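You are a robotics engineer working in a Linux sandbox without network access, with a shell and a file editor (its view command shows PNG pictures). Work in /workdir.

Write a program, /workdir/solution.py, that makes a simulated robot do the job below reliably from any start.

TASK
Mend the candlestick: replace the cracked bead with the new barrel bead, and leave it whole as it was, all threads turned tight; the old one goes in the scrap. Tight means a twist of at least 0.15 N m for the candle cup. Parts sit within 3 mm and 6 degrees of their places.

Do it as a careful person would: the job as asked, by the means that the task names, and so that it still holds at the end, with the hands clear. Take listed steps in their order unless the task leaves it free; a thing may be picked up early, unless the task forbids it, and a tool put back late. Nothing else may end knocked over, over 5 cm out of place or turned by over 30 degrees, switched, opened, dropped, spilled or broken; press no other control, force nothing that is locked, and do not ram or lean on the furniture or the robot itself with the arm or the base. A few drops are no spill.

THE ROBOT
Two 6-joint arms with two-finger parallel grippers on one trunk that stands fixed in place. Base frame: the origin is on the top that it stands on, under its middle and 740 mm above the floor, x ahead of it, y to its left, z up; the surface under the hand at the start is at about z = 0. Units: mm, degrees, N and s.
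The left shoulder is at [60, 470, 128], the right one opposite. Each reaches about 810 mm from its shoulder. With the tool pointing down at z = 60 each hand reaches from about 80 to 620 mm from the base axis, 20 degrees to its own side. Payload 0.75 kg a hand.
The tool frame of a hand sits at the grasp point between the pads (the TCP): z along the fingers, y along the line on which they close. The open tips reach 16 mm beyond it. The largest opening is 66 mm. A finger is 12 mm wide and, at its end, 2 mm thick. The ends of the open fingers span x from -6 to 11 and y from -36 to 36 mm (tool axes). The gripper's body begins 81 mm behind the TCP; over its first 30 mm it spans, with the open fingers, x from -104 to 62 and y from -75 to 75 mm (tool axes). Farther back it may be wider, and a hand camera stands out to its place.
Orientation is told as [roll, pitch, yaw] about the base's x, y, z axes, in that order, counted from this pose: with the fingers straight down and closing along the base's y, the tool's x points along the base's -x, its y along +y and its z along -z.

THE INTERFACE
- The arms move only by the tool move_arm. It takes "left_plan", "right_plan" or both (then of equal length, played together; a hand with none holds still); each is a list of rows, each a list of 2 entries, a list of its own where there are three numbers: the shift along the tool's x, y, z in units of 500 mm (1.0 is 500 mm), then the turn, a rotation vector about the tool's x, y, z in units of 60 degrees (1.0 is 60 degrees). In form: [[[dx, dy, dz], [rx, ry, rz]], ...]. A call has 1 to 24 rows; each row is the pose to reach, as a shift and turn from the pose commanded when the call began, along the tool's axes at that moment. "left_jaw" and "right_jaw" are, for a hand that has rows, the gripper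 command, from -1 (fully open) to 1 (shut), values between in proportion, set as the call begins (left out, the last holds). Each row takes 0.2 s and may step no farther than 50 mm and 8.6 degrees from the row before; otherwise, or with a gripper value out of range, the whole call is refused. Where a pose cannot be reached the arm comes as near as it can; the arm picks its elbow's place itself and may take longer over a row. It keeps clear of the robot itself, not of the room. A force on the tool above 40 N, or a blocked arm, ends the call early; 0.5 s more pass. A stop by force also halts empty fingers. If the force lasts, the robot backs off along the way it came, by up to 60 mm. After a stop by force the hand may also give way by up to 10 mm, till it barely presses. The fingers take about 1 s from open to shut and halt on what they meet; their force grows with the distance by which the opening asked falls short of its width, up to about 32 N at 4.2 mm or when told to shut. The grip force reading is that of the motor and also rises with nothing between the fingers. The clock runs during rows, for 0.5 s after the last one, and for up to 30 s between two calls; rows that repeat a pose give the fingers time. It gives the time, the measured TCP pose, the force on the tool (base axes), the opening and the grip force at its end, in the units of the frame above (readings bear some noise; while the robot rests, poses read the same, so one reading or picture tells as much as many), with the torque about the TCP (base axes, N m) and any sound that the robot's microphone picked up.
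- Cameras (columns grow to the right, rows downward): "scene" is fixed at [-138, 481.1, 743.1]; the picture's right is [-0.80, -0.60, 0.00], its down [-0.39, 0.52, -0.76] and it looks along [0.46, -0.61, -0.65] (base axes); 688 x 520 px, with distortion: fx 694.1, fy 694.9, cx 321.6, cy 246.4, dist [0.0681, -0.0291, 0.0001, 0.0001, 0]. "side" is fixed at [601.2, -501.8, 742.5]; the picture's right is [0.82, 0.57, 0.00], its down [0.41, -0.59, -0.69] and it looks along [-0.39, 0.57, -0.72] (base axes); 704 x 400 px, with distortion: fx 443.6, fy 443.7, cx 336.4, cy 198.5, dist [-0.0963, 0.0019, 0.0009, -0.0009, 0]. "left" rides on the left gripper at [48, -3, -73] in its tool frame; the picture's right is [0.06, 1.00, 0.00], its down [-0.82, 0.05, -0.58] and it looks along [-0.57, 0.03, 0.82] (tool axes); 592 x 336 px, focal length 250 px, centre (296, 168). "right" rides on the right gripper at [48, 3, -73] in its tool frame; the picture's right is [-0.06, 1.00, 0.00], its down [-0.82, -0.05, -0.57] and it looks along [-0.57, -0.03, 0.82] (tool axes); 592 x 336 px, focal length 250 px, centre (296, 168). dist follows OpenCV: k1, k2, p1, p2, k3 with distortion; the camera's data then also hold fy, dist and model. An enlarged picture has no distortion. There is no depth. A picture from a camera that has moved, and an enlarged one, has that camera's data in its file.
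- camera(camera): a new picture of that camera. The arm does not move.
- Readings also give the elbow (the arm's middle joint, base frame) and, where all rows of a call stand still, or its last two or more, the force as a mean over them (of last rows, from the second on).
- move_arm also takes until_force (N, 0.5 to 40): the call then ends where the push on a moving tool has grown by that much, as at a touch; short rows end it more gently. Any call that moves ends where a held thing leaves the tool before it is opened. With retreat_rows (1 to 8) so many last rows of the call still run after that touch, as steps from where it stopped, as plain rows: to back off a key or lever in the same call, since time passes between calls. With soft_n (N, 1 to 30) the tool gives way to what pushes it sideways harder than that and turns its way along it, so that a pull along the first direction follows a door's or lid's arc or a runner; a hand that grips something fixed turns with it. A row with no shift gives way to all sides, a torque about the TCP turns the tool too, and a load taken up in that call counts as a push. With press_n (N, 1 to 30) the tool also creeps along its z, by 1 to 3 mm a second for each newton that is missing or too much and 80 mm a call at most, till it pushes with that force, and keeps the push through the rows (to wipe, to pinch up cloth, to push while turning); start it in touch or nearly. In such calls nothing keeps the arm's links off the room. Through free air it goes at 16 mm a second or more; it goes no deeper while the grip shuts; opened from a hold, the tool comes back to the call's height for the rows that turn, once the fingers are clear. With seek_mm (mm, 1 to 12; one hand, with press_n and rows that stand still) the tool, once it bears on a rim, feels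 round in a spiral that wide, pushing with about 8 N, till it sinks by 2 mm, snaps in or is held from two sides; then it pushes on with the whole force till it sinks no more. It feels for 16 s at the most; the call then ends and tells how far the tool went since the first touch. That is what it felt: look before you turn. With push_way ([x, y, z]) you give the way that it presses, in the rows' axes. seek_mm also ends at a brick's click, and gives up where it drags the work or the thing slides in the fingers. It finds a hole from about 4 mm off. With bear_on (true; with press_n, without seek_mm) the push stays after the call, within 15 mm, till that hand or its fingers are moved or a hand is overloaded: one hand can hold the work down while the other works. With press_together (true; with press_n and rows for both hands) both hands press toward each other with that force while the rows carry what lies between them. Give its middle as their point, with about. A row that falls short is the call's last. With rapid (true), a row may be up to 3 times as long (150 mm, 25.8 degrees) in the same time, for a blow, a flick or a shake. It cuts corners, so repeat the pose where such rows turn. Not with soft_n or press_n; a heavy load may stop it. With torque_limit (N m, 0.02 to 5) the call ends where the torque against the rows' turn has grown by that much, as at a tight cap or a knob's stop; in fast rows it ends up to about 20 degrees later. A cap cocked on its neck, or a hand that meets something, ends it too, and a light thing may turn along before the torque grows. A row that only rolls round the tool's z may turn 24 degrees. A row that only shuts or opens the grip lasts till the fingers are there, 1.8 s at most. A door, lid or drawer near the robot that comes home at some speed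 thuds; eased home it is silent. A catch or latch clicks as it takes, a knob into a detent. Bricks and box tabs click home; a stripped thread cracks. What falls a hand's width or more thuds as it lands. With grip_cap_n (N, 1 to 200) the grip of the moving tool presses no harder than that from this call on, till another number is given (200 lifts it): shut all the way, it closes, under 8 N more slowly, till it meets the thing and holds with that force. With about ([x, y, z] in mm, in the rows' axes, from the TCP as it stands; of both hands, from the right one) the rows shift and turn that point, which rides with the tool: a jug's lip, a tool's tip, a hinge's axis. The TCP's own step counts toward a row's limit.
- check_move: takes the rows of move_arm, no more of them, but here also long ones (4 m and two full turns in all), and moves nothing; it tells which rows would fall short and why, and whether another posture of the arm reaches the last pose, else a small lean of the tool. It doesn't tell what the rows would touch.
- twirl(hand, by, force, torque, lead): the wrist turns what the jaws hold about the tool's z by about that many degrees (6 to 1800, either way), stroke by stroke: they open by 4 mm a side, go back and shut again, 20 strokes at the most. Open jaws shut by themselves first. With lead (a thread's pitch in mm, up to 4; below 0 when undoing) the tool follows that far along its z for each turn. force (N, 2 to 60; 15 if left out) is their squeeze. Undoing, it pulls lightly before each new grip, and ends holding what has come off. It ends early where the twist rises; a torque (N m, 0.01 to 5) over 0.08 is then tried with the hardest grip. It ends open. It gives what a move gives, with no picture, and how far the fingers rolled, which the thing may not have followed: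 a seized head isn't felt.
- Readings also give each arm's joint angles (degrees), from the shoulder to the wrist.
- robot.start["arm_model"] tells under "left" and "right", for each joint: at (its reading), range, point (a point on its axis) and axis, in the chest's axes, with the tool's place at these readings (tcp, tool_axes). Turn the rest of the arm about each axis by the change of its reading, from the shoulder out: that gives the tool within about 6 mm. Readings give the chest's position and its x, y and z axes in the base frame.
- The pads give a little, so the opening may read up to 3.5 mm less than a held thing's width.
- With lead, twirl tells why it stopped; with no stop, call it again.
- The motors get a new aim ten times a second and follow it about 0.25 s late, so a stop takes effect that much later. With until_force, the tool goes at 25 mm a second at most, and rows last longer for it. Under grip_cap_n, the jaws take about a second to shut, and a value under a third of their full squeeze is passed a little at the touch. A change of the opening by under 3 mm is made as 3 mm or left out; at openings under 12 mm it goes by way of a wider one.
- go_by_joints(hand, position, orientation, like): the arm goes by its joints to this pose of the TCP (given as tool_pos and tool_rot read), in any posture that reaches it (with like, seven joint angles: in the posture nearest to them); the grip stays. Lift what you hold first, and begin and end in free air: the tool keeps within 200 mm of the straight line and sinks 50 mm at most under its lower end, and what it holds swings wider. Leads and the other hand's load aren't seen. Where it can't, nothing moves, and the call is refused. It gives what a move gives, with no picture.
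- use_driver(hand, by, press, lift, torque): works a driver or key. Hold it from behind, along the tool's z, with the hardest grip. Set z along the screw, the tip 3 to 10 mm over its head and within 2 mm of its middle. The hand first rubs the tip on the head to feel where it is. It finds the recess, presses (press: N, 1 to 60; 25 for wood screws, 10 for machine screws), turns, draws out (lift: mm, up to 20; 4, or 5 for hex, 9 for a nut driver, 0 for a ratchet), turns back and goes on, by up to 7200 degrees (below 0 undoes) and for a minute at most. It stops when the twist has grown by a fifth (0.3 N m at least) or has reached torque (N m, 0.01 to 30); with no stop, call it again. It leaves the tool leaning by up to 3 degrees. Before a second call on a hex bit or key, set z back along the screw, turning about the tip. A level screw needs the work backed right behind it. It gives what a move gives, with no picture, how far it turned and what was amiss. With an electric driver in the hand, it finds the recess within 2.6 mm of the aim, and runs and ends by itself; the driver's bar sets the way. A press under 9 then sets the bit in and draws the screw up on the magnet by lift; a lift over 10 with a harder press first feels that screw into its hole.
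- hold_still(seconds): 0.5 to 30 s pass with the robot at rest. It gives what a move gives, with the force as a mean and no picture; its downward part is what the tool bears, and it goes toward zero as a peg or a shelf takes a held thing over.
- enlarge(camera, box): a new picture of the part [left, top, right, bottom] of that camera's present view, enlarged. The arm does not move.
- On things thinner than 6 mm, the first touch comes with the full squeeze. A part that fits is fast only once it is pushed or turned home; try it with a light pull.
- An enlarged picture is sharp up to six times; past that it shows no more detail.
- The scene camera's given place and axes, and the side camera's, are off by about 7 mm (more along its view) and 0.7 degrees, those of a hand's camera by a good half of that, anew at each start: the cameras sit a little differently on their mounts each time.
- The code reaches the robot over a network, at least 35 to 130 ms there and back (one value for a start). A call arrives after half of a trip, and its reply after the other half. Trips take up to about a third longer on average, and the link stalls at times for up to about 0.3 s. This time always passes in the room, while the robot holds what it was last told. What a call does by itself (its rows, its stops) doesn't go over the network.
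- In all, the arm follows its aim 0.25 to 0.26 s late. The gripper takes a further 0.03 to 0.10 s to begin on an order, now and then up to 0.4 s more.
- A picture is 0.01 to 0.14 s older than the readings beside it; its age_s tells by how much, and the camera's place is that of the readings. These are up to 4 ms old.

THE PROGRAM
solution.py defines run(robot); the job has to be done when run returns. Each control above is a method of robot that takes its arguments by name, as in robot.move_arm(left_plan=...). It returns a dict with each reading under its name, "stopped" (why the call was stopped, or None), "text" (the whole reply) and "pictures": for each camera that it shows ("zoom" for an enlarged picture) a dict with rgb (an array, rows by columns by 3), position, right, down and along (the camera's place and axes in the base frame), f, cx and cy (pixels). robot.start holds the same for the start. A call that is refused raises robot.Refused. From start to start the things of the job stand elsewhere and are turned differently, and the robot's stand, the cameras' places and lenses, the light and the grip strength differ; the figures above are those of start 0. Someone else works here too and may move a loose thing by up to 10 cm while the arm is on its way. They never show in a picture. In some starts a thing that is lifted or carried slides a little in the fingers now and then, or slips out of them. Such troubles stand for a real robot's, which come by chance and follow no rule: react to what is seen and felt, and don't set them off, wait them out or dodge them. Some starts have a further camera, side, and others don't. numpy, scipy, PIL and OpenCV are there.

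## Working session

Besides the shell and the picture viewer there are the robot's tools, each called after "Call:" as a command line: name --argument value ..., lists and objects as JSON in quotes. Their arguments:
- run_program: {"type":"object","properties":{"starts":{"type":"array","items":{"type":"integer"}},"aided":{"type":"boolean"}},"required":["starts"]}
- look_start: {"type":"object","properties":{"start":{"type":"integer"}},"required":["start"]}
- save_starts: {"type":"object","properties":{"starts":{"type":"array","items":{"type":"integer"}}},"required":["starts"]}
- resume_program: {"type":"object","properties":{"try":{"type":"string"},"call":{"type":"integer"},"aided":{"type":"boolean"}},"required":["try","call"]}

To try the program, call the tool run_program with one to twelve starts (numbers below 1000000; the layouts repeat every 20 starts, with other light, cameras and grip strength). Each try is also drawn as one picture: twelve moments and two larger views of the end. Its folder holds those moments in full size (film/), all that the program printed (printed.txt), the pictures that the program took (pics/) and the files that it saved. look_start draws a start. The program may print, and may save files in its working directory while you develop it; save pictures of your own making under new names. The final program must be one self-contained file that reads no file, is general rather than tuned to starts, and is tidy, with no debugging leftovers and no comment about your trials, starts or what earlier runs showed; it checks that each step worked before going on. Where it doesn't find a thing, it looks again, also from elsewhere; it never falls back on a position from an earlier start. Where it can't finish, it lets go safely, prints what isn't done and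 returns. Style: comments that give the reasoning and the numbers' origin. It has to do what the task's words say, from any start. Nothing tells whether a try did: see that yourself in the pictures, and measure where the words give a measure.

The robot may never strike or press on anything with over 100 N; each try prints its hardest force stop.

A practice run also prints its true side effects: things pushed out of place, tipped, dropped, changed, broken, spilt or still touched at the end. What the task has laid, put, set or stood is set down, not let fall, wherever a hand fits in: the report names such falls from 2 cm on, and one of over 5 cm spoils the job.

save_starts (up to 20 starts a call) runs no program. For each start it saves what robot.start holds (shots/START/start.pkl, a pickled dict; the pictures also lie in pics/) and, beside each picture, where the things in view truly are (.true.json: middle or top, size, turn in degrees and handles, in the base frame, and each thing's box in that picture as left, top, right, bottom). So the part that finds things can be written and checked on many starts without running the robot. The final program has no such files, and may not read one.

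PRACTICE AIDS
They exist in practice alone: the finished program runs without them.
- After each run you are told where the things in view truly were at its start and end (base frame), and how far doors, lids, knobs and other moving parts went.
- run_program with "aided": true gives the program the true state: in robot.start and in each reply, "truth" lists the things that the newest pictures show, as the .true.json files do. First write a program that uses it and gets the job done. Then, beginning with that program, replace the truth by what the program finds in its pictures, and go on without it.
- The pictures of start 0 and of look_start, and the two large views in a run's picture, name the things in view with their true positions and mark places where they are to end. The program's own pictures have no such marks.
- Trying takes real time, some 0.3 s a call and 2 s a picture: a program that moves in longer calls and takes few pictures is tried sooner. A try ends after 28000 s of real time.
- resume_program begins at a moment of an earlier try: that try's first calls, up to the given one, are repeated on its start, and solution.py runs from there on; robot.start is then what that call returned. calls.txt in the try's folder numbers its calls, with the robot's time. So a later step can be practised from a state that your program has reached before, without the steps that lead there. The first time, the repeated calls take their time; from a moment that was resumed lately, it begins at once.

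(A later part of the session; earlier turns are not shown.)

```bash
cd /workdir && cat src/d_bench.py
```

```text
# ---------------------------------------------------------------- the bench

ROD_TOP = 176.0
PAD_MIDDLE = 2.5                   # tool x midway across the fingertips, which span -6 to 11 mm
BOARD_TOP, TRAY_FLOOR = 6.0, 4.0
HOVER = 42.0                       # how far back along the fingers a hand looks before it takes a part


class Part(Body):
    """A part that goes on the rod, and how a hand holds it."""

    def __init__(self, belief, name, shape, seat, grip_height, grip_depth, leans):
        super().__init__(belief, name, [(shape, 0)])
        self.seat, self.grip_height, self.leans, self.width = seat, grip_height, leans, 2 * self.radius
        self.grip_point = np.array([PAD_MIDDLE, 0, grip_depth])
        self.colour = self.pieces[0].colour
        self.hover = HOVER if leans[0] else 25
        self.reversible = shape not in ('pan', 'cup')

    def tumbled(self):
        return self.holder is None and angle(self.axis(), UP) > 8


class Bench:
    """Both arms, the cameras and what stands on the table: looking at it and moving among it."""

    def __init__(self, robot):
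        self.robot, self.belief = robot, Belief()
        self.left, self.right = self.arms = [Arm(robot, self.belief, name) for name in ('left', 'right')]
        self.left.other, self.right.other = self.right, self.left
        self.fixed = [FixedCamera(self.belief, name) for name in ('scene', 'side') if name in robot.start['pictures']]
        self.frames = {camera: balanced(robot.start['pictures'][camera.name], camera)
                       for camera in self.fixed + self.arms}
        # What lies under the cracked bead stays on the rod and counts as the stick.
        self.stick = Body(self.belief, 'candlestick', [('foot', 0), ('rod', 0), ('green', 30), ('spacer', 62)])
        # Seats are heights on the stick. Each grip keeps the fingertips a millimetre
        # or more above whatever the part rests on. The barrel sits so low that the
        # hand must lean, or the rod's tip would meet its body.
        self.cup = Part(self.belief, 'candle cup', 'cup', 168, 32, 0, [0, 15, 25, 33, 40])
        self.upper_parts = [Part(self.belief, 'drip pan', 'pan', 163, 9.5, 10.5, [15, 25, 33, 40]),
                            Part(self.belief, 'purple bead', 'purple', 143, 10, 9, [15, 25, 33, 40]),
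                            Part(self.belief, 'orange bead', 'orange', 116, 13.5, 6, [15, 25, 33, 40]),
                            Part(self.belief, 'spacer', 'spacer', 104, 6.5, 12, [15, 25, 33, 40])]
        self.old_bead, self.new_bead = (Part(self.belief, name, 'barrel', 74, 15, 7.5, [29, 36, 43])
                                        for name in ('cracked bead', 'new bead'))
        self.cup.grip_point[0] = 0     # on the wrist's axis, so that rolling turns it in place
        self.parts = [self.cup, *self.upper_parts, self.old_bead, self.new_bead]
        self.board, self.tray = Rectangle('board', (240, 200), BOARD_TOP, 1), Rectangle('scrap tray', (110, 90), 22, 2)
        self.room, self.free_to, self.surveyed = None, np.inf, False
        for arm in self.arms:
            arm.rest = arm.posture(np.array([190, 300 * arm.side, 280.0]), hand_axes(-30 * arm.side, 5))

    def bodies(self):
        return [body for body in [self.stick] + self.parts if body.known]

    def riders(self, holder):
        return [body for body in self.bodies() if body.holder is holder]

    def ground(self, point):
        """The height of what a thing at this place rests on."""
        for rectangle, z in ((self.tray, TRAY_FLOOR), (self.board, BOARD_TOP)):
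            if rectangle.middle is not None and rectangle.beyond(point) < 0:
                return z
        return 0.0

    def among_ours(self, place):
        """Whether a place is short of the leaflet, and most of the table round it was bare or the job's own."""
        ours = (self.room > 0) & (norm((PLAN - place)[..., :2]) < 40)
        return place[0] < self.free_to + 50 and ours.sum() > 0.6 * np.pi * (40 / CELL) ** 2

    # -- looking

    def picture(self, camera, points=None, margin=10):
        """A picture, enlarged to some points and a margin in mm if they are given."""
        if points is None:
            picture = self.robot.camera(camera=camera.name)['pictures'][camera.name]
        else:
            frame = self.frames[camera].refresh()
            uv, pad = frame.pixel(points), 4 + margin * frame.f / max(frame.depth(points).mean(), 50)
            low = np.clip(uv.min(0) - pad, 0, frame.size - 40)
            high = np.clip(uv.max(0) + pad, low + 40, frame.size)
            picture = self.robot.enlarge(camera=camera.name, box=[int(v) for v in (*low, *high)])['pictures']['zoom']
        view = View(picture, camera)
        if camera in self.arms:
            camera.read_view(view)
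        return view.refresh()

    def close_ups(self, wanted, cameras, margin=10):
        points = np.vstack([body.cloud() for owner in wanted for body in [owner] + self.riders(owner)])
        return [self.picture(camera, points, margin) for camera in cameras]

    def fit(self, views, wanted, **limits):
        return fit(self.belief, views, wanted, self.bodies(), self.arms, **limits)

    def look(self, wanted, cameras, margin=10, least=0.35):
        """Measures bodies where they are expected, then allowing for a shift. Tells whether they were there."""
        views = self.close_ups(wanted, cameras, margin)
        if self.fit(views, wanted, least=least):
            return True
        for body in wanted:
            if body.holder in self.arms:
                body.unsettle([4, 0.3, 4], 2)
            elif body.holder is None:
                body.unsettle([6, 6, 0])
        return bool(self.fit(views, wanted, least=max(least, 0.45)))

    def viewpoint(self, arm, target, turn, lean, distance, gap=25):
        """A posture from which a hand's camera sees a point, as near to the wished one as reach allows."""
        bearing = heading(target - arm.shoulder)
        for more_lean, more_distance, share in ((0, 0, 1), (10, 0, 1), (10, 30, 0.7), (20, 40, 0.6), (-10, 0, 1),
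                                                (25, 80, 0.4), (10, 120, 0.3), (30, 140, 0), (-20, -40, 0.5)):
            tool = hand_axes(bearing + turn * share, min(lean + more_lean, 42))
            q = arm.posture(target - tool @ (arm.lens_axes[:, 2] * (distance + more_distance) + arm.lens), tool)
            if q is not None and self.clearance(arm, q, self.obstacles(arm), FULL_OPENING) > gap:
                return q
        return None

    # -- keeping clear

    def obstacles(self, arm, without=()):
        """Points on all that an arm must keep clear of, the other arm and the robot's three feet included."""
        without = [arm, *self.riders(arm), *without]
        clouds = [body.cloud() for body in self.bodies() if body not in without and body.holder not in without]
        clouds += [np.r_[foot[:2], z] + 55 * RING[::5]
                   for foot in ((0, 0), self.left.shoulder, self.right.shoulder) for z in (30, 70)]
        if arm.other not in without:
            tcp, tool, pivots, _ = arm.other.true_chain(arm.other.q)
            clouds.append(tcp + hand_corners(FULL_OPENING) @ tool.T)
            links = np.linspace([pivots[2], pivots[4]], [pivots[4], tcp], 7)
            clouds.append((links[:, :, None] + 35 * RING[::10]).reshape(-1, 3))
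        if self.tray.middle is not None:
            clouds.append(self.tray.rim())
        return np.vstack(clouds)

    def front(self):
        """The x up to which the table is known to be free: just past the job's own things."""
        clouds = [rectangle.rim() for rectangle in (self.board, self.tray) if rectangle.middle is not None]
        clouds += [body.cloud() for body in self.bodies() if body.holder is None]
        return np.vstack(clouds)[:, 0].max() + 15 if self.board.middle is not None else np.inf

    def clearance(self, arm, q, obstacles, opening, at_work=False):
        """The least gap (mm) between an arm in a posture, with what it holds, and all else.

        At work, the fingertips and what they hold are meant to be down on the table.
        """
        tcp, tool, pivots, _ = arm.true_chain(q)
        corners = tcp + hand_corners(opening) @ tool.T
        near = obstacles[norm(obstacles - tcp) < 330]
        forearm = np.linspace(pivots[2], pivots[4], 9)
        # The leaflet stands somewhere past the front, and leans away by 20 degrees or more.
        gaps = [hand_distance((near - tcp) @ tool, opening), norm(obstacles[::3, None] - forearm).ravel() - 40,
                self.free_to + 0.35 * corners[:, 2] - corners[:, 0], corners[:-4 if at_work else None, 2] - BOARD_TOP]
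        at, axes = arm.pose()
        for body in [] if at_work else self.riders(arm):
            base, frame = body.pose()
            base, frame = tcp + tool @ axes.T @ (base - at), tool @ axes.T @ frame
            local = (near - base) @ frame
            gaps.append(np.max([norm(local[:, :2]) - body.radius, -local[:, 2], local[:, 2] - body.height], 0))
            gaps.append((base + body.skin @ frame.T)[:, 2] - BOARD_TOP)
        return np.concatenate(gaps).min()

    def travel(self, arm, goal):
        """Takes an arm to a posture by the simplest route that keeps 20 mm clear of things, or nearly."""
        if abs(goal - arm.q).max() < 1.5 * DEG:
            return
        obstacles, opening = self.obstacles(arm), max(arm.opening, (1 - arm.jaw) * FULL_OPENING / 2)
        ends = [(arm.true_chain(q)[0], self.clearance(arm, q, obstacles, opening)) for q in (arm.q, goal)]

        def moved(q, by):
            tcp, tool = arm.true_chain(q)[:2]
            q, miss = arm.readings_for(tcp + by, tool, q)
            return q if miss < 0.5 and arm.easy(q) else None

        def raised(q, rise):
            return moved(q, rise * unit(UP - arm.true_chain(q)[1][:, 2]))

        def spare(route):
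            gaps = []
            for a, b in zip([arm.q] + route, route):
                count = int(max(norm(arm.chain(a)[0] - arm.chain(b)[0]) / 15, abs(a - b).max() / (4 * DEG))) + 2
                for q in np.linspace(a, b, count)[1:]:
                    # Close to either end, the gap that the end itself has will do.
                    tcp = arm.true_chain(q)[0]
                    need = min(20, *(gap - 2 + 0.2 * norm(tcp - end) for end, gap in ends))
                    gaps.append(self.clearance(arm, q, obstacles, opening) - need)
            return min(gaps)

        def routes():
            yield []
            # The higher end first steps out level, towards the lower one.
            (high, top), (_, low) = sorted(zip((arm.q, goal), (tcp for tcp, _ in ends)), key=lambda end: -end[1][2])
            for share in (0.4, 0.7, 1):
                yield [moved(high, share * (low - top) * [1, 1, 0])]
            for rise in (40, 90, 160, 240):
                a, b = raised(arm.q, rise), raised(goal, rise)
                yield from ([b], [a], [a, b])
            for rise in (0, 40, 90):
                yield [raised(arm.q, rise), arm.rest, raised(goal, rise)]

        best = -12, None
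        for route in routes():
            if all(q is not None for q in route):
                best = max(best, (spare(route + [goal]), route), key=lambda option: option[0])
                if best[0] >= 0:
                    break
        if best[1] is None:
            raise Setback('no clear way for the %s arm' % arm.name)
        note('route', arm.name, len(best[1]), round(best[0], 1), [int(gap) for _, gap in ends])
        arm.swing(best[1] + [goal])

    def rest(self, arm):
        self.travel(arm, arm.rest)

    def stand_back(self):
        """Sends the empty hands to rest, and tells which they are. If one is barred, the other goes first."""
        hands = [arm for arm in (self.right, self.left) if not self.riders(arm)]
        try:
            for arm in hands[::-1]:
                self.rest(arm)
        except Setback:
            for arm in hands:
                self.rest(arm)
        return hands

    def make_room(self, arm, point):
        """Sends the other arm away if it is near where this one is to work."""
        if norm((arm.other.pose()[0] - point)[:2]) < 330:
            self.rest(arm.other)

    def look_down_on(self, arm, place):
        """Sets a hand where its camera sees a place on the table from above, if it reaches."""
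        q = self.viewpoint(arm, place, 0, 0, 330, 60)
        if q is not None:
            self.travel(arm, q)

    def watch_rod(self):
        """Sets the left hand where its camera sees the rod from the side."""
        q = self.viewpoint(self.left, self.stick.at(135), 0, 36, 310)
        if q is not None and abs(q - self.left.q).max() > 4 * DEG:
            self.travel(self.left, q)
            self.left.relax()

    # -- finding things

    def overviews(self):
        """Yields pictures from all cameras; each time the hands look from somewhere else."""
        for x, y, turn in ((None,) * 3, (200, 130, 25), (150, 400, -35), (330, 250, 50)):
            for arm in self.stand_back():
                q = x and arm.posture(np.array([x, y * arm.side, 300.0]), hand_axes(-turn * arm.side, 0))
                if q is not None:
                    self.travel(arm, q)
            yield [self.picture(camera) for camera in self.fixed + self.arms]

    def find_stick(self, views):
        """Looks for the green bead, and tries whether the whole stick stands there."""
        for view in views:
            for place in blobs(view, 'green', 46, 20)[:4]:
                if 100 < place[0] < 560 and abs(place[1]) < 420:
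                    self.stick.put(place * [1, 1, 0], [20, 20, 0.01], 0.02)
                    if self.fit(self.close_ups([self.stick], [view.camera], 35), [self.stick], least=0.45):
                        return True
        return False

    def stands_at(self, part, place, view, views):
        """Tries whether a part stands upright where a picture shows its colour."""
        part.put(place * [1, 1, 0] + self.ground(place) * UP, [10, 10, 0.05], 0.02)
        if not self.fit(self.close_ups([part], [view.camera], 25), [part], least=0.55):
            return False
        # Out there it may be a picture on the leaflet, which a second camera would see elsewhere.
        seconds = [other.camera for other in views if other is not view and other.refresh().shows(part.at(), 20)]
        return place[0] < self.free_to + 20 or any(self.fit(self.close_ups([part], [camera]), [part], least=0.55)
                                                   for camera in seconds)

    def lies_at(self, part, place):
        """Looks at a place from the room and then from above, and tries whether a lost part lies there."""
        others = [body for body in self.bodies() if body is not part]
        part.put(place * [1, 1, 0] + self.ground(place) * UP, 1, 1)

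        def close_ups(cameras):
            cameras = [camera for camera in cameras if self.frames[camera].refresh().shows(place, 12)]
            return [view for view in self.close_ups([part], cameras, 25) if in_sight(view, part, others)]

        hands = self.stand_back()
        views = close_ups(self.fixed)
        for arm in hands:
            self.look_down_on(arm, place)
        near = close_ups(hands)
        return bool(near) and self.fit_any_way(part, place, views + near)

    def fit_best(self, views, part, starts, least, bonus=lambda: 0):
        """Fits a part from several starts (the arguments of its put), and keeps the fit that scores best."""
        before, fits = (self.belief.x, self.belief.cov, part.axes), []
        for start in starts:
            self.belief.x, self.belief.cov = before[0].copy(), before[1].copy()
            part.put(*start)
            share = self.fit(views, [part], least=least)
            if share:
                note('way', share, float(bonus()), part.at(), angle(part.axis(), UP), heading(part.axis()))
                fits.append((share + bonus(), self.belief.x, self.belief.cov, part.axes))
        self.belief.x, self.belief.cov, part.axes = max(fits, key=lambda found: found[0])[1:] if fits else before
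        return bool(fits)

    def fit_any_way(self, part, place, views):
        """Tries each way that a part may rest at a place. Tells whether one of them fits.

        The right part meets about 0.9 of its outline, and some other thing under 0.7; the barrel
        meets less, as the board is bluish too. A bead's outline is nearly round, so its way is also
        judged by where its bore shows. The pan looks much alike from both faces, and more likely fell upright.
        """
        least = 0.55 if part.colour == 'blue' else 0.7

        def resting(axes, doubt):
            base = (place - axes[:, 2] * part.height / 2) * [1, 1, 0]
            return base + (self.ground(place) - (part.skin @ axes[2]).min()) * UP, [8, 8, 3], doubt, axes

        def bonus():
            return 0.4 * bore_marks(views, part, part.axis()[None])[0] if part.reversible else 0.03 * part.axis()[2]

        ways = [(0, 0), (180, 0)] + [(tilt, azimuth) for tilt in (90, 50) for azimuth in range(0, 360, 30)]
        starts = [resting(tipped(*way), 15) for way in ways if not (part.reversible and way >= (90, 180))]
        if not self.fit_best(views, part, starts, least, bonus):
            return False
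        if part.reversible:
            ways = np.array([tipped(tilt, azimuth) for tilt in range(0, 91, 3) for azimuth in range(0, 360, 4)])
            ways = [part.pose()[1], ways[bore_marks(views, part, ways[:, :, 2]).argmax()]]
            place = part.at(part.height / 2)
            self.fit_best(views, part, [resting(axes, 1.5) for axes in ways], least, bonus)
            if part.axis()[2] < 0:
                part.axes = part.axes * [1, -1, -1]
        if angle(part.axis(), UP) < 12 and abs(part.lowest() - self.ground(part.at())) < 3:
            part.stand_at(self.ground(part.at()))
        note('lies', part.name, part.at(part.height / 2), angle(part.axis(), UP), heading(part.axis()))
        # A fit that floats or sinks into the table has matched some other thing.
        return -5 < part.lowest() < self.ground(part.at()) + 7

    def find_part(self, part, views):
        """Looks for a part by its colour, and tries the places that no other thing explains.

        At first it stands upright. One that was lost may lie any way, likely near where it was last
        seen, and not among other people's things, some of which look much like it.
        """
        others, last = [body for body in self.bodies() if body is not part], part.at()
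        seen = [(place, view) for view in views
                for place in blobs(view, part.colour, part.height / 2, part.radius, others)[:6]
                if min(norm(place - arm.shoulder) for arm in self.arms) < 700]
        if self.surveyed:
            places = []
            for place in sorted((place for place, _ in seen), key=lambda place: norm(place - last) // 60) + [last]:
                if self.among_ours(place) and all(norm((place - tried)[:2]) > 12 for tried in places):
                    places.append(place * [1, 1, 0] + (self.ground(place) + part.height / 2) * UP)
            found = any(self.lies_at(part, place) for place in places[:8])
        else:
            found = any(self.stands_at(part, place, view, views) for place, view in seen)
        if not found:
            part.put(last, 1, 1)
            part.known = False
        return found

    def find(self, thing):
        for views in self.overviews():
            if thing in (self.board, self.tray):
                found = thing.find(views)
            else:
                found = self.find_stick(views) if thing is self.stick else self.find_part(thing, views[::-1])
            if found:
                return
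        raise Trouble('the %s was not found' % thing.name)

    def calibrate(self, arm, viewpoints):
        """Learns an arm's errors by viewing the stick from several sides, and its camera's from the fingertips."""
        fingers = False
        for turn, lean, distance in viewpoints:
            q = self.viewpoint(arm, self.stick.at(110), turn, lean, distance)
            if q is None:
                continue
            self.travel(arm, q)
            if not fingers:
                tcp, tool = arm.pose()
                tips = tcp + np.array([[5, 40, 5], [5, -40, 5]]) @ tool.T
                fingers = fit_fingers(self.belief, self.picture(arm, tips, 18))
            doubt = np.sqrt(self.belief.cov[arm.offsets[4], arm.offsets[4]]) / DEG
            if not self.look([self.stick], [arm], 12 + 12 * doubt):
                self.find(self.stick)
        self.rest(arm)

    def survey(self):
        """Finds the stick, learns the arms' errors on it, and then finds the board, the tray and the new bead."""
        for arm in self.arms:
            arm.anchor()
        self.stick.put(np.zeros(3), 1, 1)
        for part in self.parts[:-1]:
            part.put(part.seat * UP, 0.2, 0.2, holder=self.stick)
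        if not self.find_stick([self.frames[camera] for camera in self.fixed]):
            self.find(self.stick)
        self.rest(self.left)
        self.calibrate(self.right, ((0, 0, 300), (-60, 5, 270), (-30, 35, 220), (30, 35, 220), (60, 5, 270)))
        self.calibrate(self.left, ((0, 10, 320), (50, 10, 280), (-40, 30, 260)))
        views = next(self.overviews())
        self.fit([view for view in views if view.camera in self.fixed], [self.stick])
        ours = np.max([plan_view(view, 0)[0] for view in views], 0) > 0.5
        for rectangle in (self.board, self.tray):
            if not rectangle.find(views):
                self.find(rectangle)
        self.free_to = self.front()
        if not self.find_part(self.new_bead, views[::-1]):
            self.find(self.new_bead)
        # All that is neither bare table nor the job's own belongs to someone else. The map tells how far that is.
        for body in (self.stick, self.new_bead):
            ours |= norm((PLAN - body.at())[..., :2]) < body.radius + 25
        for rectangle in (self.board, self.tray):
            ours |= rectangle.beyond(PLAN) < 15
        self.room = cv2.distanceTransform(np.pad(ours, 1).astype(np.uint8), cv2.DIST_L2, 3)[1:-1, 1:-1] * CELL
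        self.free_to, self.surveyed = self.front(), True
```

```bash
cd /workdir && cat src/b_vision.py
```

```text
# ---------------------------------------------------------------- seeing

# Each colour's hue and half its width (degrees), and the saturations from which it begins to count
# and counts in full. Glaze and the tray's floor pale where they mirror a lamp; brass must stand out
# from the cream table, whose saturation goes up to 0.25.
COLOURS = {'blue': (226, 22, 0.12, 0.42), 'green': (148, 32, 0.15, 0.4), 'orange': (23, 20, 0.2, 0.52),
           'purple': (282, 36, 0.12, 0.36), 'brass': (42, 18, 0.3, 0.46), 'red': (358, 14, 0.2, 0.34)}


def likeness(rgb, colour):
    """From 0 to 1: how well each pixel matches a colour."""
    hue, sat, val = cv2.split(cv2.cvtColor(np.ascontiguousarray(rgb, np.float32) / 255, cv2.COLOR_RGB2HSV))
    middle, width, pale, full = COLOURS[colour]
    return (ramp(np.abs((hue - middle + 180) % 360 - 180), width + 6, width - 2)
            * ramp(sat, pale, full) * ramp(val * sat, 0.04, 0.09))


class FixedCamera:
    """A camera in the room; its given pose is off by about 7 mm and 0.7 degrees."""

    def __init__(self, belief, name):
        self.belief, self.name, self.gains = belief, name, np.ones(3)
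        self.slots = belief.add([0.7 * DEG] * 3 + [9] * 3)

    def camera_pose(self, view):
        x = self.belief.x[self.slots]
        return view.given_place + x[3:], rotation(x[:3]) @ view.given_axes

    def camera_twists(self, view):
        return self.belief.spread(self.slots, np.hstack([turns_about(view.place), shifts_along()]))


class View:
    """A picture without distortion or colour cast, seen from where its camera is believed to be."""

    def __init__(self, picture, camera):
        self.camera = camera
        # The cut-off keeps a highlight white, whatever the gains.
        self.rgb = np.minimum(picture['rgb'] * camera.gains, 255 * camera.gains.min()).astype(np.float32)
        self.given_place = np.array(picture['position'], float)
        self.given_axes = squared_up([picture['right'], picture['down'], picture['along']])
        self.f, self.centre = picture['f'], np.array([picture['cx'], picture['cy']], float)
        self.size = np.array(self.rgb.shape[1::-1])
        if picture.get('dist') is not None:
            ideal = np.array([[self.f, 0, self.centre[0]], [0, self.f, self.centre[1]], [0, 0, 1]])
            lens = ideal.copy()
            lens[1, 1] = picture.get('fy', self.f)
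            self.rgb = cv2.undistort(self.rgb, lens, np.array(picture['dist'], float), None, ideal)

    def refresh(self):
        self.place, self.axes = self.camera.camera_pose(self)
        return self

    def depth(self, points):
        return (points - self.place) @ self.axes[:, 2]

    def pixel(self, points):
        d = (points - self.place) @ self.axes
        return self.centre + self.f * d[..., :2] / np.maximum(d[..., 2:], 1.0)

    def ray(self, pixels):
        uv = (np.asarray(pixels, float) - self.centre) / self.f
        return unit(np.concatenate([uv, np.ones_like(uv[..., :1])], -1) @ self.axes.T)

    def on_level(self, pixels, z):
        ray = self.ray(pixels)
        return self.place + ray * (z - self.place[2]) / np.minimum(ray[..., 2:], -1e-3)

    def shows(self, points, margin=3):
        uv = self.pixel(points)
        return ((uv > margin) & (uv < self.size - margin)).all(-1) & (self.depth(points) > 10)

    def sample(self, pixels, image=None):
        uv = (pixels - 0.5).astype(np.float32)
        return cv2.remap(self.rgb if image is None else image, uv[..., 0], uv[..., 1],
                         cv2.INTER_LINEAR, borderMode=cv2.BORDER_REPLICATE)

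    def across(self, points, normals, steps):
        """Colours along each point's normal, smoothed along the outline."""
        line = self.pixel(points)[:, None] + normals[:, None] * steps[:, None]
        tangent = (normals[:, ::-1] * [-1, 1])[:, None]
        return sum(self.sample(line + k * tangent) for k in (-1.5, 0, 1.5)) / 3

    def pull(self, points, normals):
        """Rows that tell how far (mm) a twist of these points moves them along their normals."""
        lean = -((self.pixel(points) - self.centre) * normals).sum(1) / self.f
        direction = np.c_[normals, lean] @ self.axes.T
        return np.c_[np.cross(points, direction), direction]


SIGHT_LINE = np.r_[np.arange(-20, 30, 2.0), np.arange(30, 220, 5.0)]


def outlines(view, bodies, arms, spacing=5):
    """Yields (body, piece, points, outward normals in the picture) of the outlines in sight."""
    poses = [body.pose() for body in bodies]
    for body, (base, axes) in zip(bodies, poses):
        for piece in body.pieces:
            cloud = base + piece.points @ axes.T
            if view.depth(cloud).min() < 10 or not view.shows(cloud[::7]).any():
                continue
            uv = view.pixel(cloud)
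            hull = cv2.convexHull(uv.astype(np.float32), returnPoints=False)[:, 0]
            hull = np.r_[hull, hull[0]]
            sides = np.diff(uv[hull], axis=0)
            run = np.r_[0, np.cumsum(norm(sides) + 1e-9)]
            along = np.arange(0, run[-1], spacing)
            points = np.stack([np.interp(along, run, cloud[hull, k]) for k in range(3)], 1)
            normals = unit(sides)[np.searchsorted(run, along, 'right') - 1][:, ::-1] * [1, -1]
            normals *= np.sign(((view.pixel(points) - uv.mean(0)) * normals).sum(1))[:, None]
            seen = view.shows(points)
            points, normals = points[seen], normals[seen]
            # A line of sight just outside the outline must not meet a piece in
            # front of it, nor one of the same colour behind it.
            line = ((points + 0.4 * normals @ view.axes[:, :2].T)[:, None]
                    + unit(view.place - points)[:, None] * SIGHT_LINE[:, None])
            seen = np.ones(len(points), bool)
            for other, (other_base, other_axes) in zip(bodies, poses):
                if norm(other_base - base) > 330:
                    continue
                local = (line - other_base) @ other_axes
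                for cover in other.pieces:
                    if cover is not piece:
                        hit = cover.contains(local)
                        seen &= ~(hit if cover.colour == piece.colour else hit[:, SIGHT_LINE > -2]).any(1)
            for arm in arms:
                tcp, tool = arm.pose()
                if norm(tcp - base) < 330:
                    solid = hand_distance((line[:, SIGHT_LINE > 0] - tcp) @ tool, arm.opening + 1,
                                          HAND_BOXES[:0 if arm is view.camera else 3])
                    seen &= solid.min(1) > 0
            if seen.sum() > 2:
                yield body, piece, points[seen], normals[seen]


def find_edges(view, points, normals, colour, reach):
    """Searches along each normal, within a reach in mm, for where a colour ends.

    Gives the distance (px), whether it was found, and whether the robot's own dull black hides the place.
    """
    px = view.f / view.depth(points).mean()
    # Glaze mirrors its surroundings at the very rim, so the colour is judged over 1.5 mm on either side.
    side, reach = int(np.clip(1.5 * px, 3, 10)), int(max(3, reach * px))
    steps = np.arange(-reach - side, reach + side + 1.0)
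    rgb = view.across(points, normals, steps)
    contrast = np.pad(norm(rgb[:, 2:] - rgb[:, :-2]), ((0, 0), (1, 1)))
    inside = likeness(rgb, colour) if colour in COLOURS else -np.log(rgb.mean(2) + 8) * 1.5
    total = np.pad(np.cumsum(inside, 1), ((0, 0), (1, 0)))
    i = np.arange(side, len(steps) - side)
    drop = (total[:, i] - total[:, i - side] - total[:, i + side + 1] + total[:, i + 1]) / side
    if colour == 'steel':
        drop = np.ones_like(drop)
    best = (np.clip(drop, 0, 1) * np.sqrt(contrast[:, i]) * (1 - 0.4 * (steps[i] / reach) ** 2)).argmax(1)
    rows, near = np.arange(len(best)), np.arange(-2, 3)
    weight = contrast[rows[:, None], i[best][:, None] + near] ** 2
    offset = steps[i[best]] + weight @ near / (weight.sum(1) + 1e-6)
    found = (drop[rows, best] > 0.35) & (contrast[rows, i[best]] > 6)
    if colour == 'dark':
        return offset, found, np.zeros_like(found)
    within = rgb[:, :len(steps) // 2 + 1]
    black = ((within.max(2) < 85) & (np.ptp(within, axis=2) < 4 + 0.14 * within.max(2))).mean(1) > 0.6
    return offset, found & ~black, black


def adjust(belief, measure, reaches):
    """Fits the belief to edges, searched over ever shorter reaches (mm).

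    measure(reach) gives, for each edge, how it depends on the state, its
    offset and its noise. The covariance after the fit and the surprise (the
    squared step in sigmas) are returned; the caller takes the fit or drops it.
    """
    for reach in reaches:
        rows, offsets, noise = measure(reach)
        moved = belief.x - belief.before
        step = np.zeros(len(belief.x))
        for scale in np.geomspace(reach, reach / 4, 5):
            weight = (1 + ((offsets - rows @ step) / np.maximum(scale, noise)) ** 2) ** -2 / noise ** 2
            information = belief.information + rows.T @ (rows * weight[:, None])
            step = np.linalg.solve(information, rows.T @ (weight * offsets) - belief.information @ moved)
        belief.x = belief.x + step
    moved = belief.x - belief.before
    return np.linalg.inv(information), moved @ belief.information @ moved


def best_shift(view, body, bodies, reach):
    """The shift in the picture (px) at which a body's colours match best."""
    scale = min(1.0, view.depth(body.at(body.height / 2)) / view.f * 1.2)
    small = cv2.resize(view.rgb, None, fx=scale, fy=scale, interpolation=cv2.INTER_AREA)
    owner = np.zeros(small.shape[:2], np.int32)
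    layers = []
    for other in bodies:
        base, axes = other.pose()
        for piece in other.pieces:
            if piece.colour != 'steel':
                far = abs((view.place - base) @ axes[:, 2] - piece.z.mean()) + norm(view.place - base)
                code = list(COLOURS).index(piece.colour) + 1 if body in (other, other.holder) else -1
                layers.append((far, code, view.pixel(base + piece.points @ axes.T)))
    for _, code, uv in sorted(layers, key=lambda layer: -layer[0]):
        cv2.fillConvexPoly(owner, cv2.convexHull(np.round(uv * scale - 0.5).astype(np.int32)), code)
    pad = int(reach * scale) + 1
    score = np.zeros((2 * pad + 1, 2 * pad + 1), np.float32)
    for code, colour in enumerate(COLOURS, 1):
        mask = (owner == code).astype(np.float32)
        if mask.sum() > 4:
            around = cv2.dilate(mask, np.ones((7, 7))) * (owner == 0)
            image = cv2.copyMakeBorder(likeness(small, colour), pad, pad, pad, pad, cv2.BORDER_CONSTANT)
            template = (mask - 0.7 * around).astype(np.float32)
            score += cv2.matchTemplate(image, template, cv2.TM_CCORR) / np.sqrt(mask.sum())
    steps = np.arange(-pad, pad + 1) / pad
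    score *= 1 - 0.08 * np.add.outer(steps ** 2, steps ** 2)
    if score.max() <= 0:
        return np.zeros(2)
    return (np.array(np.unravel_index(score.argmax(), score.shape))[::-1] - pad) / scale


def fit(belief, views, wanted, bodies, arms, least=0.35, surprise_limit=60):
    """Fits the belief to pictures, and keeps the result only if the wanted bodies' outlines were truly met.

    Returns the least share of an outline that was met, or 0.
    """
    belief.before, belief.information = belief.x.copy(), np.linalg.inv(belief.cov)
    cov, doubt = belief.cov, 1.5
    for view in views:
        for body in wanted:
            middle = body.at(body.height / 2)[None].repeat(2, 0)
            if not view.refresh().shows(middle, -60).all():
                continue
            rows = view.pull(middle, np.eye(2)) @ (body.twists() - view.camera.camera_twists(view))
            spread = rows @ cov @ rows.T
            sigma, px = np.sqrt(np.linalg.eigvalsh(spread)[1]), view.f / max(view.depth(middle[0]), 30)
            doubt = max(doubt, min(2 * sigma, 8))
            if sigma > 2 and body.holder not in wanted:
                shift = best_shift(view, body, bodies, min(3.5 * sigma + 2, 60) * px) / px
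                gain = cov @ rows.T @ np.linalg.inv(spread + np.eye(2))
                belief.x, cov = belief.x + gain @ shift, cov - gain @ rows @ cov
    met = {}

    def measure(reach):
        found = [(np.zeros((0, len(belief.x))), np.zeros(0), np.zeros(0))]
        met.update({body: np.zeros(2) for body in wanted})
        twists = {body: body.twists() for body in bodies}
        for view in views:
            camera = view.refresh().camera.camera_twists(view)
            for body, piece, points, normals in outlines(view, bodies, arms):
                owners = [owner for owner in (body, body.holder) if owner in met]
                # The rod's edge is any edge, so it counts only once the fit is close.
                if not owners or (piece.colour == 'steel' and reach > 1.6):
                    continue
                px = view.f / view.depth(points)
                offset, good, hidden = find_edges(view, points, normals, piece.colour, reach)
                # Edges of one piece err together, so a long outline counts as about ten.
                noise = np.maximum(0.15, 0.4 / px) * np.sqrt(max(1, good.sum() / 10))
                rows = view.pull(points, normals) @ (twists[body] - camera)
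                found.append((rows[good], (offset / px)[good], noise[good]))
                for owner in owners * (piece.colour != 'steel'):
                    met[owner] += (good & (abs(offset + 0.2 * px) < np.maximum(0.8 * px, 1.0))).sum(), (~hidden).sum()
        return [np.concatenate(column) for column in zip(*found)]

    cov, surprise = adjust(belief, measure, np.r_[np.geomspace(doubt + 1.5, 1.5, 3 + int(doubt / 2)), 1.2, 1.2])
    share = min(hits / max(count, 20) for hits, count in met.values())
    good = share > least and surprise < surprise_limit
    note('fit', views, wanted, bodies, arms, good, met, surprise)
    if good:
        belief.cov = (cov + cov.T) / 2
    else:
        belief.x = belief.before
    return share if good else 0


# The outline of a fingertip as the hand's camera sees it, in tool axes with y
# counted from the pad's face: outer edge, tip and far edge.
FINGER = np.array([(12.6, 7.4, 3), (10, 1.6, 16), (10, 0.25, 16), (0.2, 0.15, 16), (-1.4, 0.75, -1)])


def finger_outline(view, opening):
    """Points (tool axes) on both fingertips' outlines and their outward normals in the picture."""
    tcp, tool = view.camera.pose()
    points, normals = [], []
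    for side in (-1, 1):
        corners = (FINGER + [0, opening / 2, 0]) * [1, side, 1]
        uv = view.pixel(tcp + corners @ tool.T)
        for k, count in ((0, 12), (2, 12), (3, 12)):
            t = np.linspace(0.12, 0.88, count)[:, None]
            normal = unit(uv[k + 1] - uv[k])[::-1] * [1, -1]
            points.append(corners[k] * (1 - t) + corners[k + 1] * t)
            normals.append(np.tile(normal * np.sign((uv[k] + uv[k + 1] - uv[0] - uv[-1]) @ normal), (count, 1)))
    return np.vstack(points), np.vstack(normals)


def fit_fingers(belief, view):
    """Finds how a hand's camera sits on its mount from where it sees the open fingertips."""
    arm = view.camera
    belief.before, belief.information = belief.x.copy(), np.linalg.inv(belief.cov)
    tcp, tool = arm.pose()
    local, normals = finger_outline(view.refresh(), arm.opening)
    steps = np.arange(-16, 16.1, 1.0)
    tries = np.stack(np.meshgrid(steps, steps, steps), -1).reshape(-1, 3)[::2]
    uv = view.pixel(tcp + (local[::2] - tries[:, None]) @ tool.T)
    light = np.log(cv2.GaussianBlur(view.rgb.mean(2), (0, 0), 2) + 8)
    rise = view.sample(uv + 4 * normals[::2], light) - view.sample(uv - 4 * normals[::2], light)
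    belief.x[arm.mount[3:]] += tries[np.sqrt(np.clip(rise, 0, 1.5)).sum(1).argmax()]
    met = []

    def measure(reach):
        local, normals = finger_outline(view.refresh(), arm.opening)
        tcp, tool = arm.pose()
        points = tcp + local @ tool.T
        px = view.f / view.depth(points)
        offset, good, _ = find_edges(view, points, normals, 'dark', reach)
        met.append((good & (abs(offset) < 0.3 * px)).mean())
        rows = view.pull(points, normals) @ (arm.twists() - arm.camera_twists(view))
        return rows[good], (offset / px)[good], np.full(good.sum(), 0.5)

    cov, _ = adjust(belief, measure, (2, 1.5, 1, 1))
    good = met[-1] > 0.55
    note('fingers', view, good, met[-1], 0)
    if good:
        belief.cov = (cov + cov.T) / 2
    else:
        belief.x = belief.before
    return good


def unexplained(view, colour, known):
    """Where a picture has a colour, leaving out what known bodies show of it with a border of 3 mm."""
    mask = (likeness(view.refresh().rgb, colour) > 0.7).astype(np.uint8)
    for body in known:
        base, axes = body.pose()
        for cloud in [base + piece.points @ axes.T for piece in body.pieces if piece.colour == colour]:
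            if view.depth(cloud).min() > 10:
                hull = cv2.convexHull(view.pixel(cloud).astype(np.int32))
                cv2.fillConvexPoly(mask, hull, 0)
                cv2.polylines(mask, [hull], True, 0, int(6 * view.f / view.depth(cloud).mean()) + 1)
    return cv2.morphologyEx(mask, cv2.MORPH_CLOSE, np.ones((3, 3)))


def in_sight(view, body, known):
    """Whether half or more of a body's colour is seen within 20 mm of where it is expected."""
    middle = body.at(body.height / 2)
    px = view.refresh().f / max(view.depth(middle), 30)
    rows, columns = np.nonzero(unexplained(view, body.pieces[0].colour, known))
    near = norm(np.c_[columns, rows] - view.pixel(middle)) < (body.radius + 20) * px
    return near.sum() > 0.5 * cv2.contourArea(cv2.convexHull(view.pixel(body.cloud()).astype(np.float32)))


def bore_marks(views, bead, axes):
    """From 0 to 1 for each of some axes: how plainly the pictures show a dark bore in the end that faces them."""
    middle, across = bead.at(bead.height / 2), unit(np.cross(axes, [0.6, 0.01, 0.8]))
    ring = across[:, None] * RING[::6, :1] + np.cross(axes, across)[:, None] * RING[::6, 1:2]
    marks = []
    for view in views:
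        facing = axes @ unit(view.refresh().place - middle)
        end = middle + np.sign(facing)[:, None] * axes * (bead.height / 2 - 1)      # behind the chamfer
        bore, face = (view.sample(view.pixel(end[:, None] + radius * ring)).max(2) + 4 for radius in (2.0, 6.5))
        marks.append(ramp(bore.mean(1) / np.percentile(face, 25, 1), 0.9, 0.4) * (abs(facing) > 0.3))
    return np.mean(marks, 0)


def blobs(view, colour, z, radius, known=()):
    """Places on a level where a patch of a colour, of about this radius, would lie; likeliest first."""
    mask = unexplained(view, colour, known)
    found = []
    for contour in cv2.findContours(mask, cv2.RETR_EXTERNAL, cv2.CHAIN_APPROX_SIMPLE)[0]:
        moments = cv2.moments(cv2.convexHull(contour))
        if moments['m00'] > 12:
            place = view.on_level(np.array([moments['m10'], moments['m01']]) / moments['m00'] + 0.5, z)
            size = moments['m00'] / (np.pi * (radius * view.f / max(view.depth(place), 1)) ** 2)
            if 0.2 < size < 2.5:
                found.append((abs(np.log(size)), place))
    return [place for _, place in sorted(found, key=lambda item: item[0])]
```

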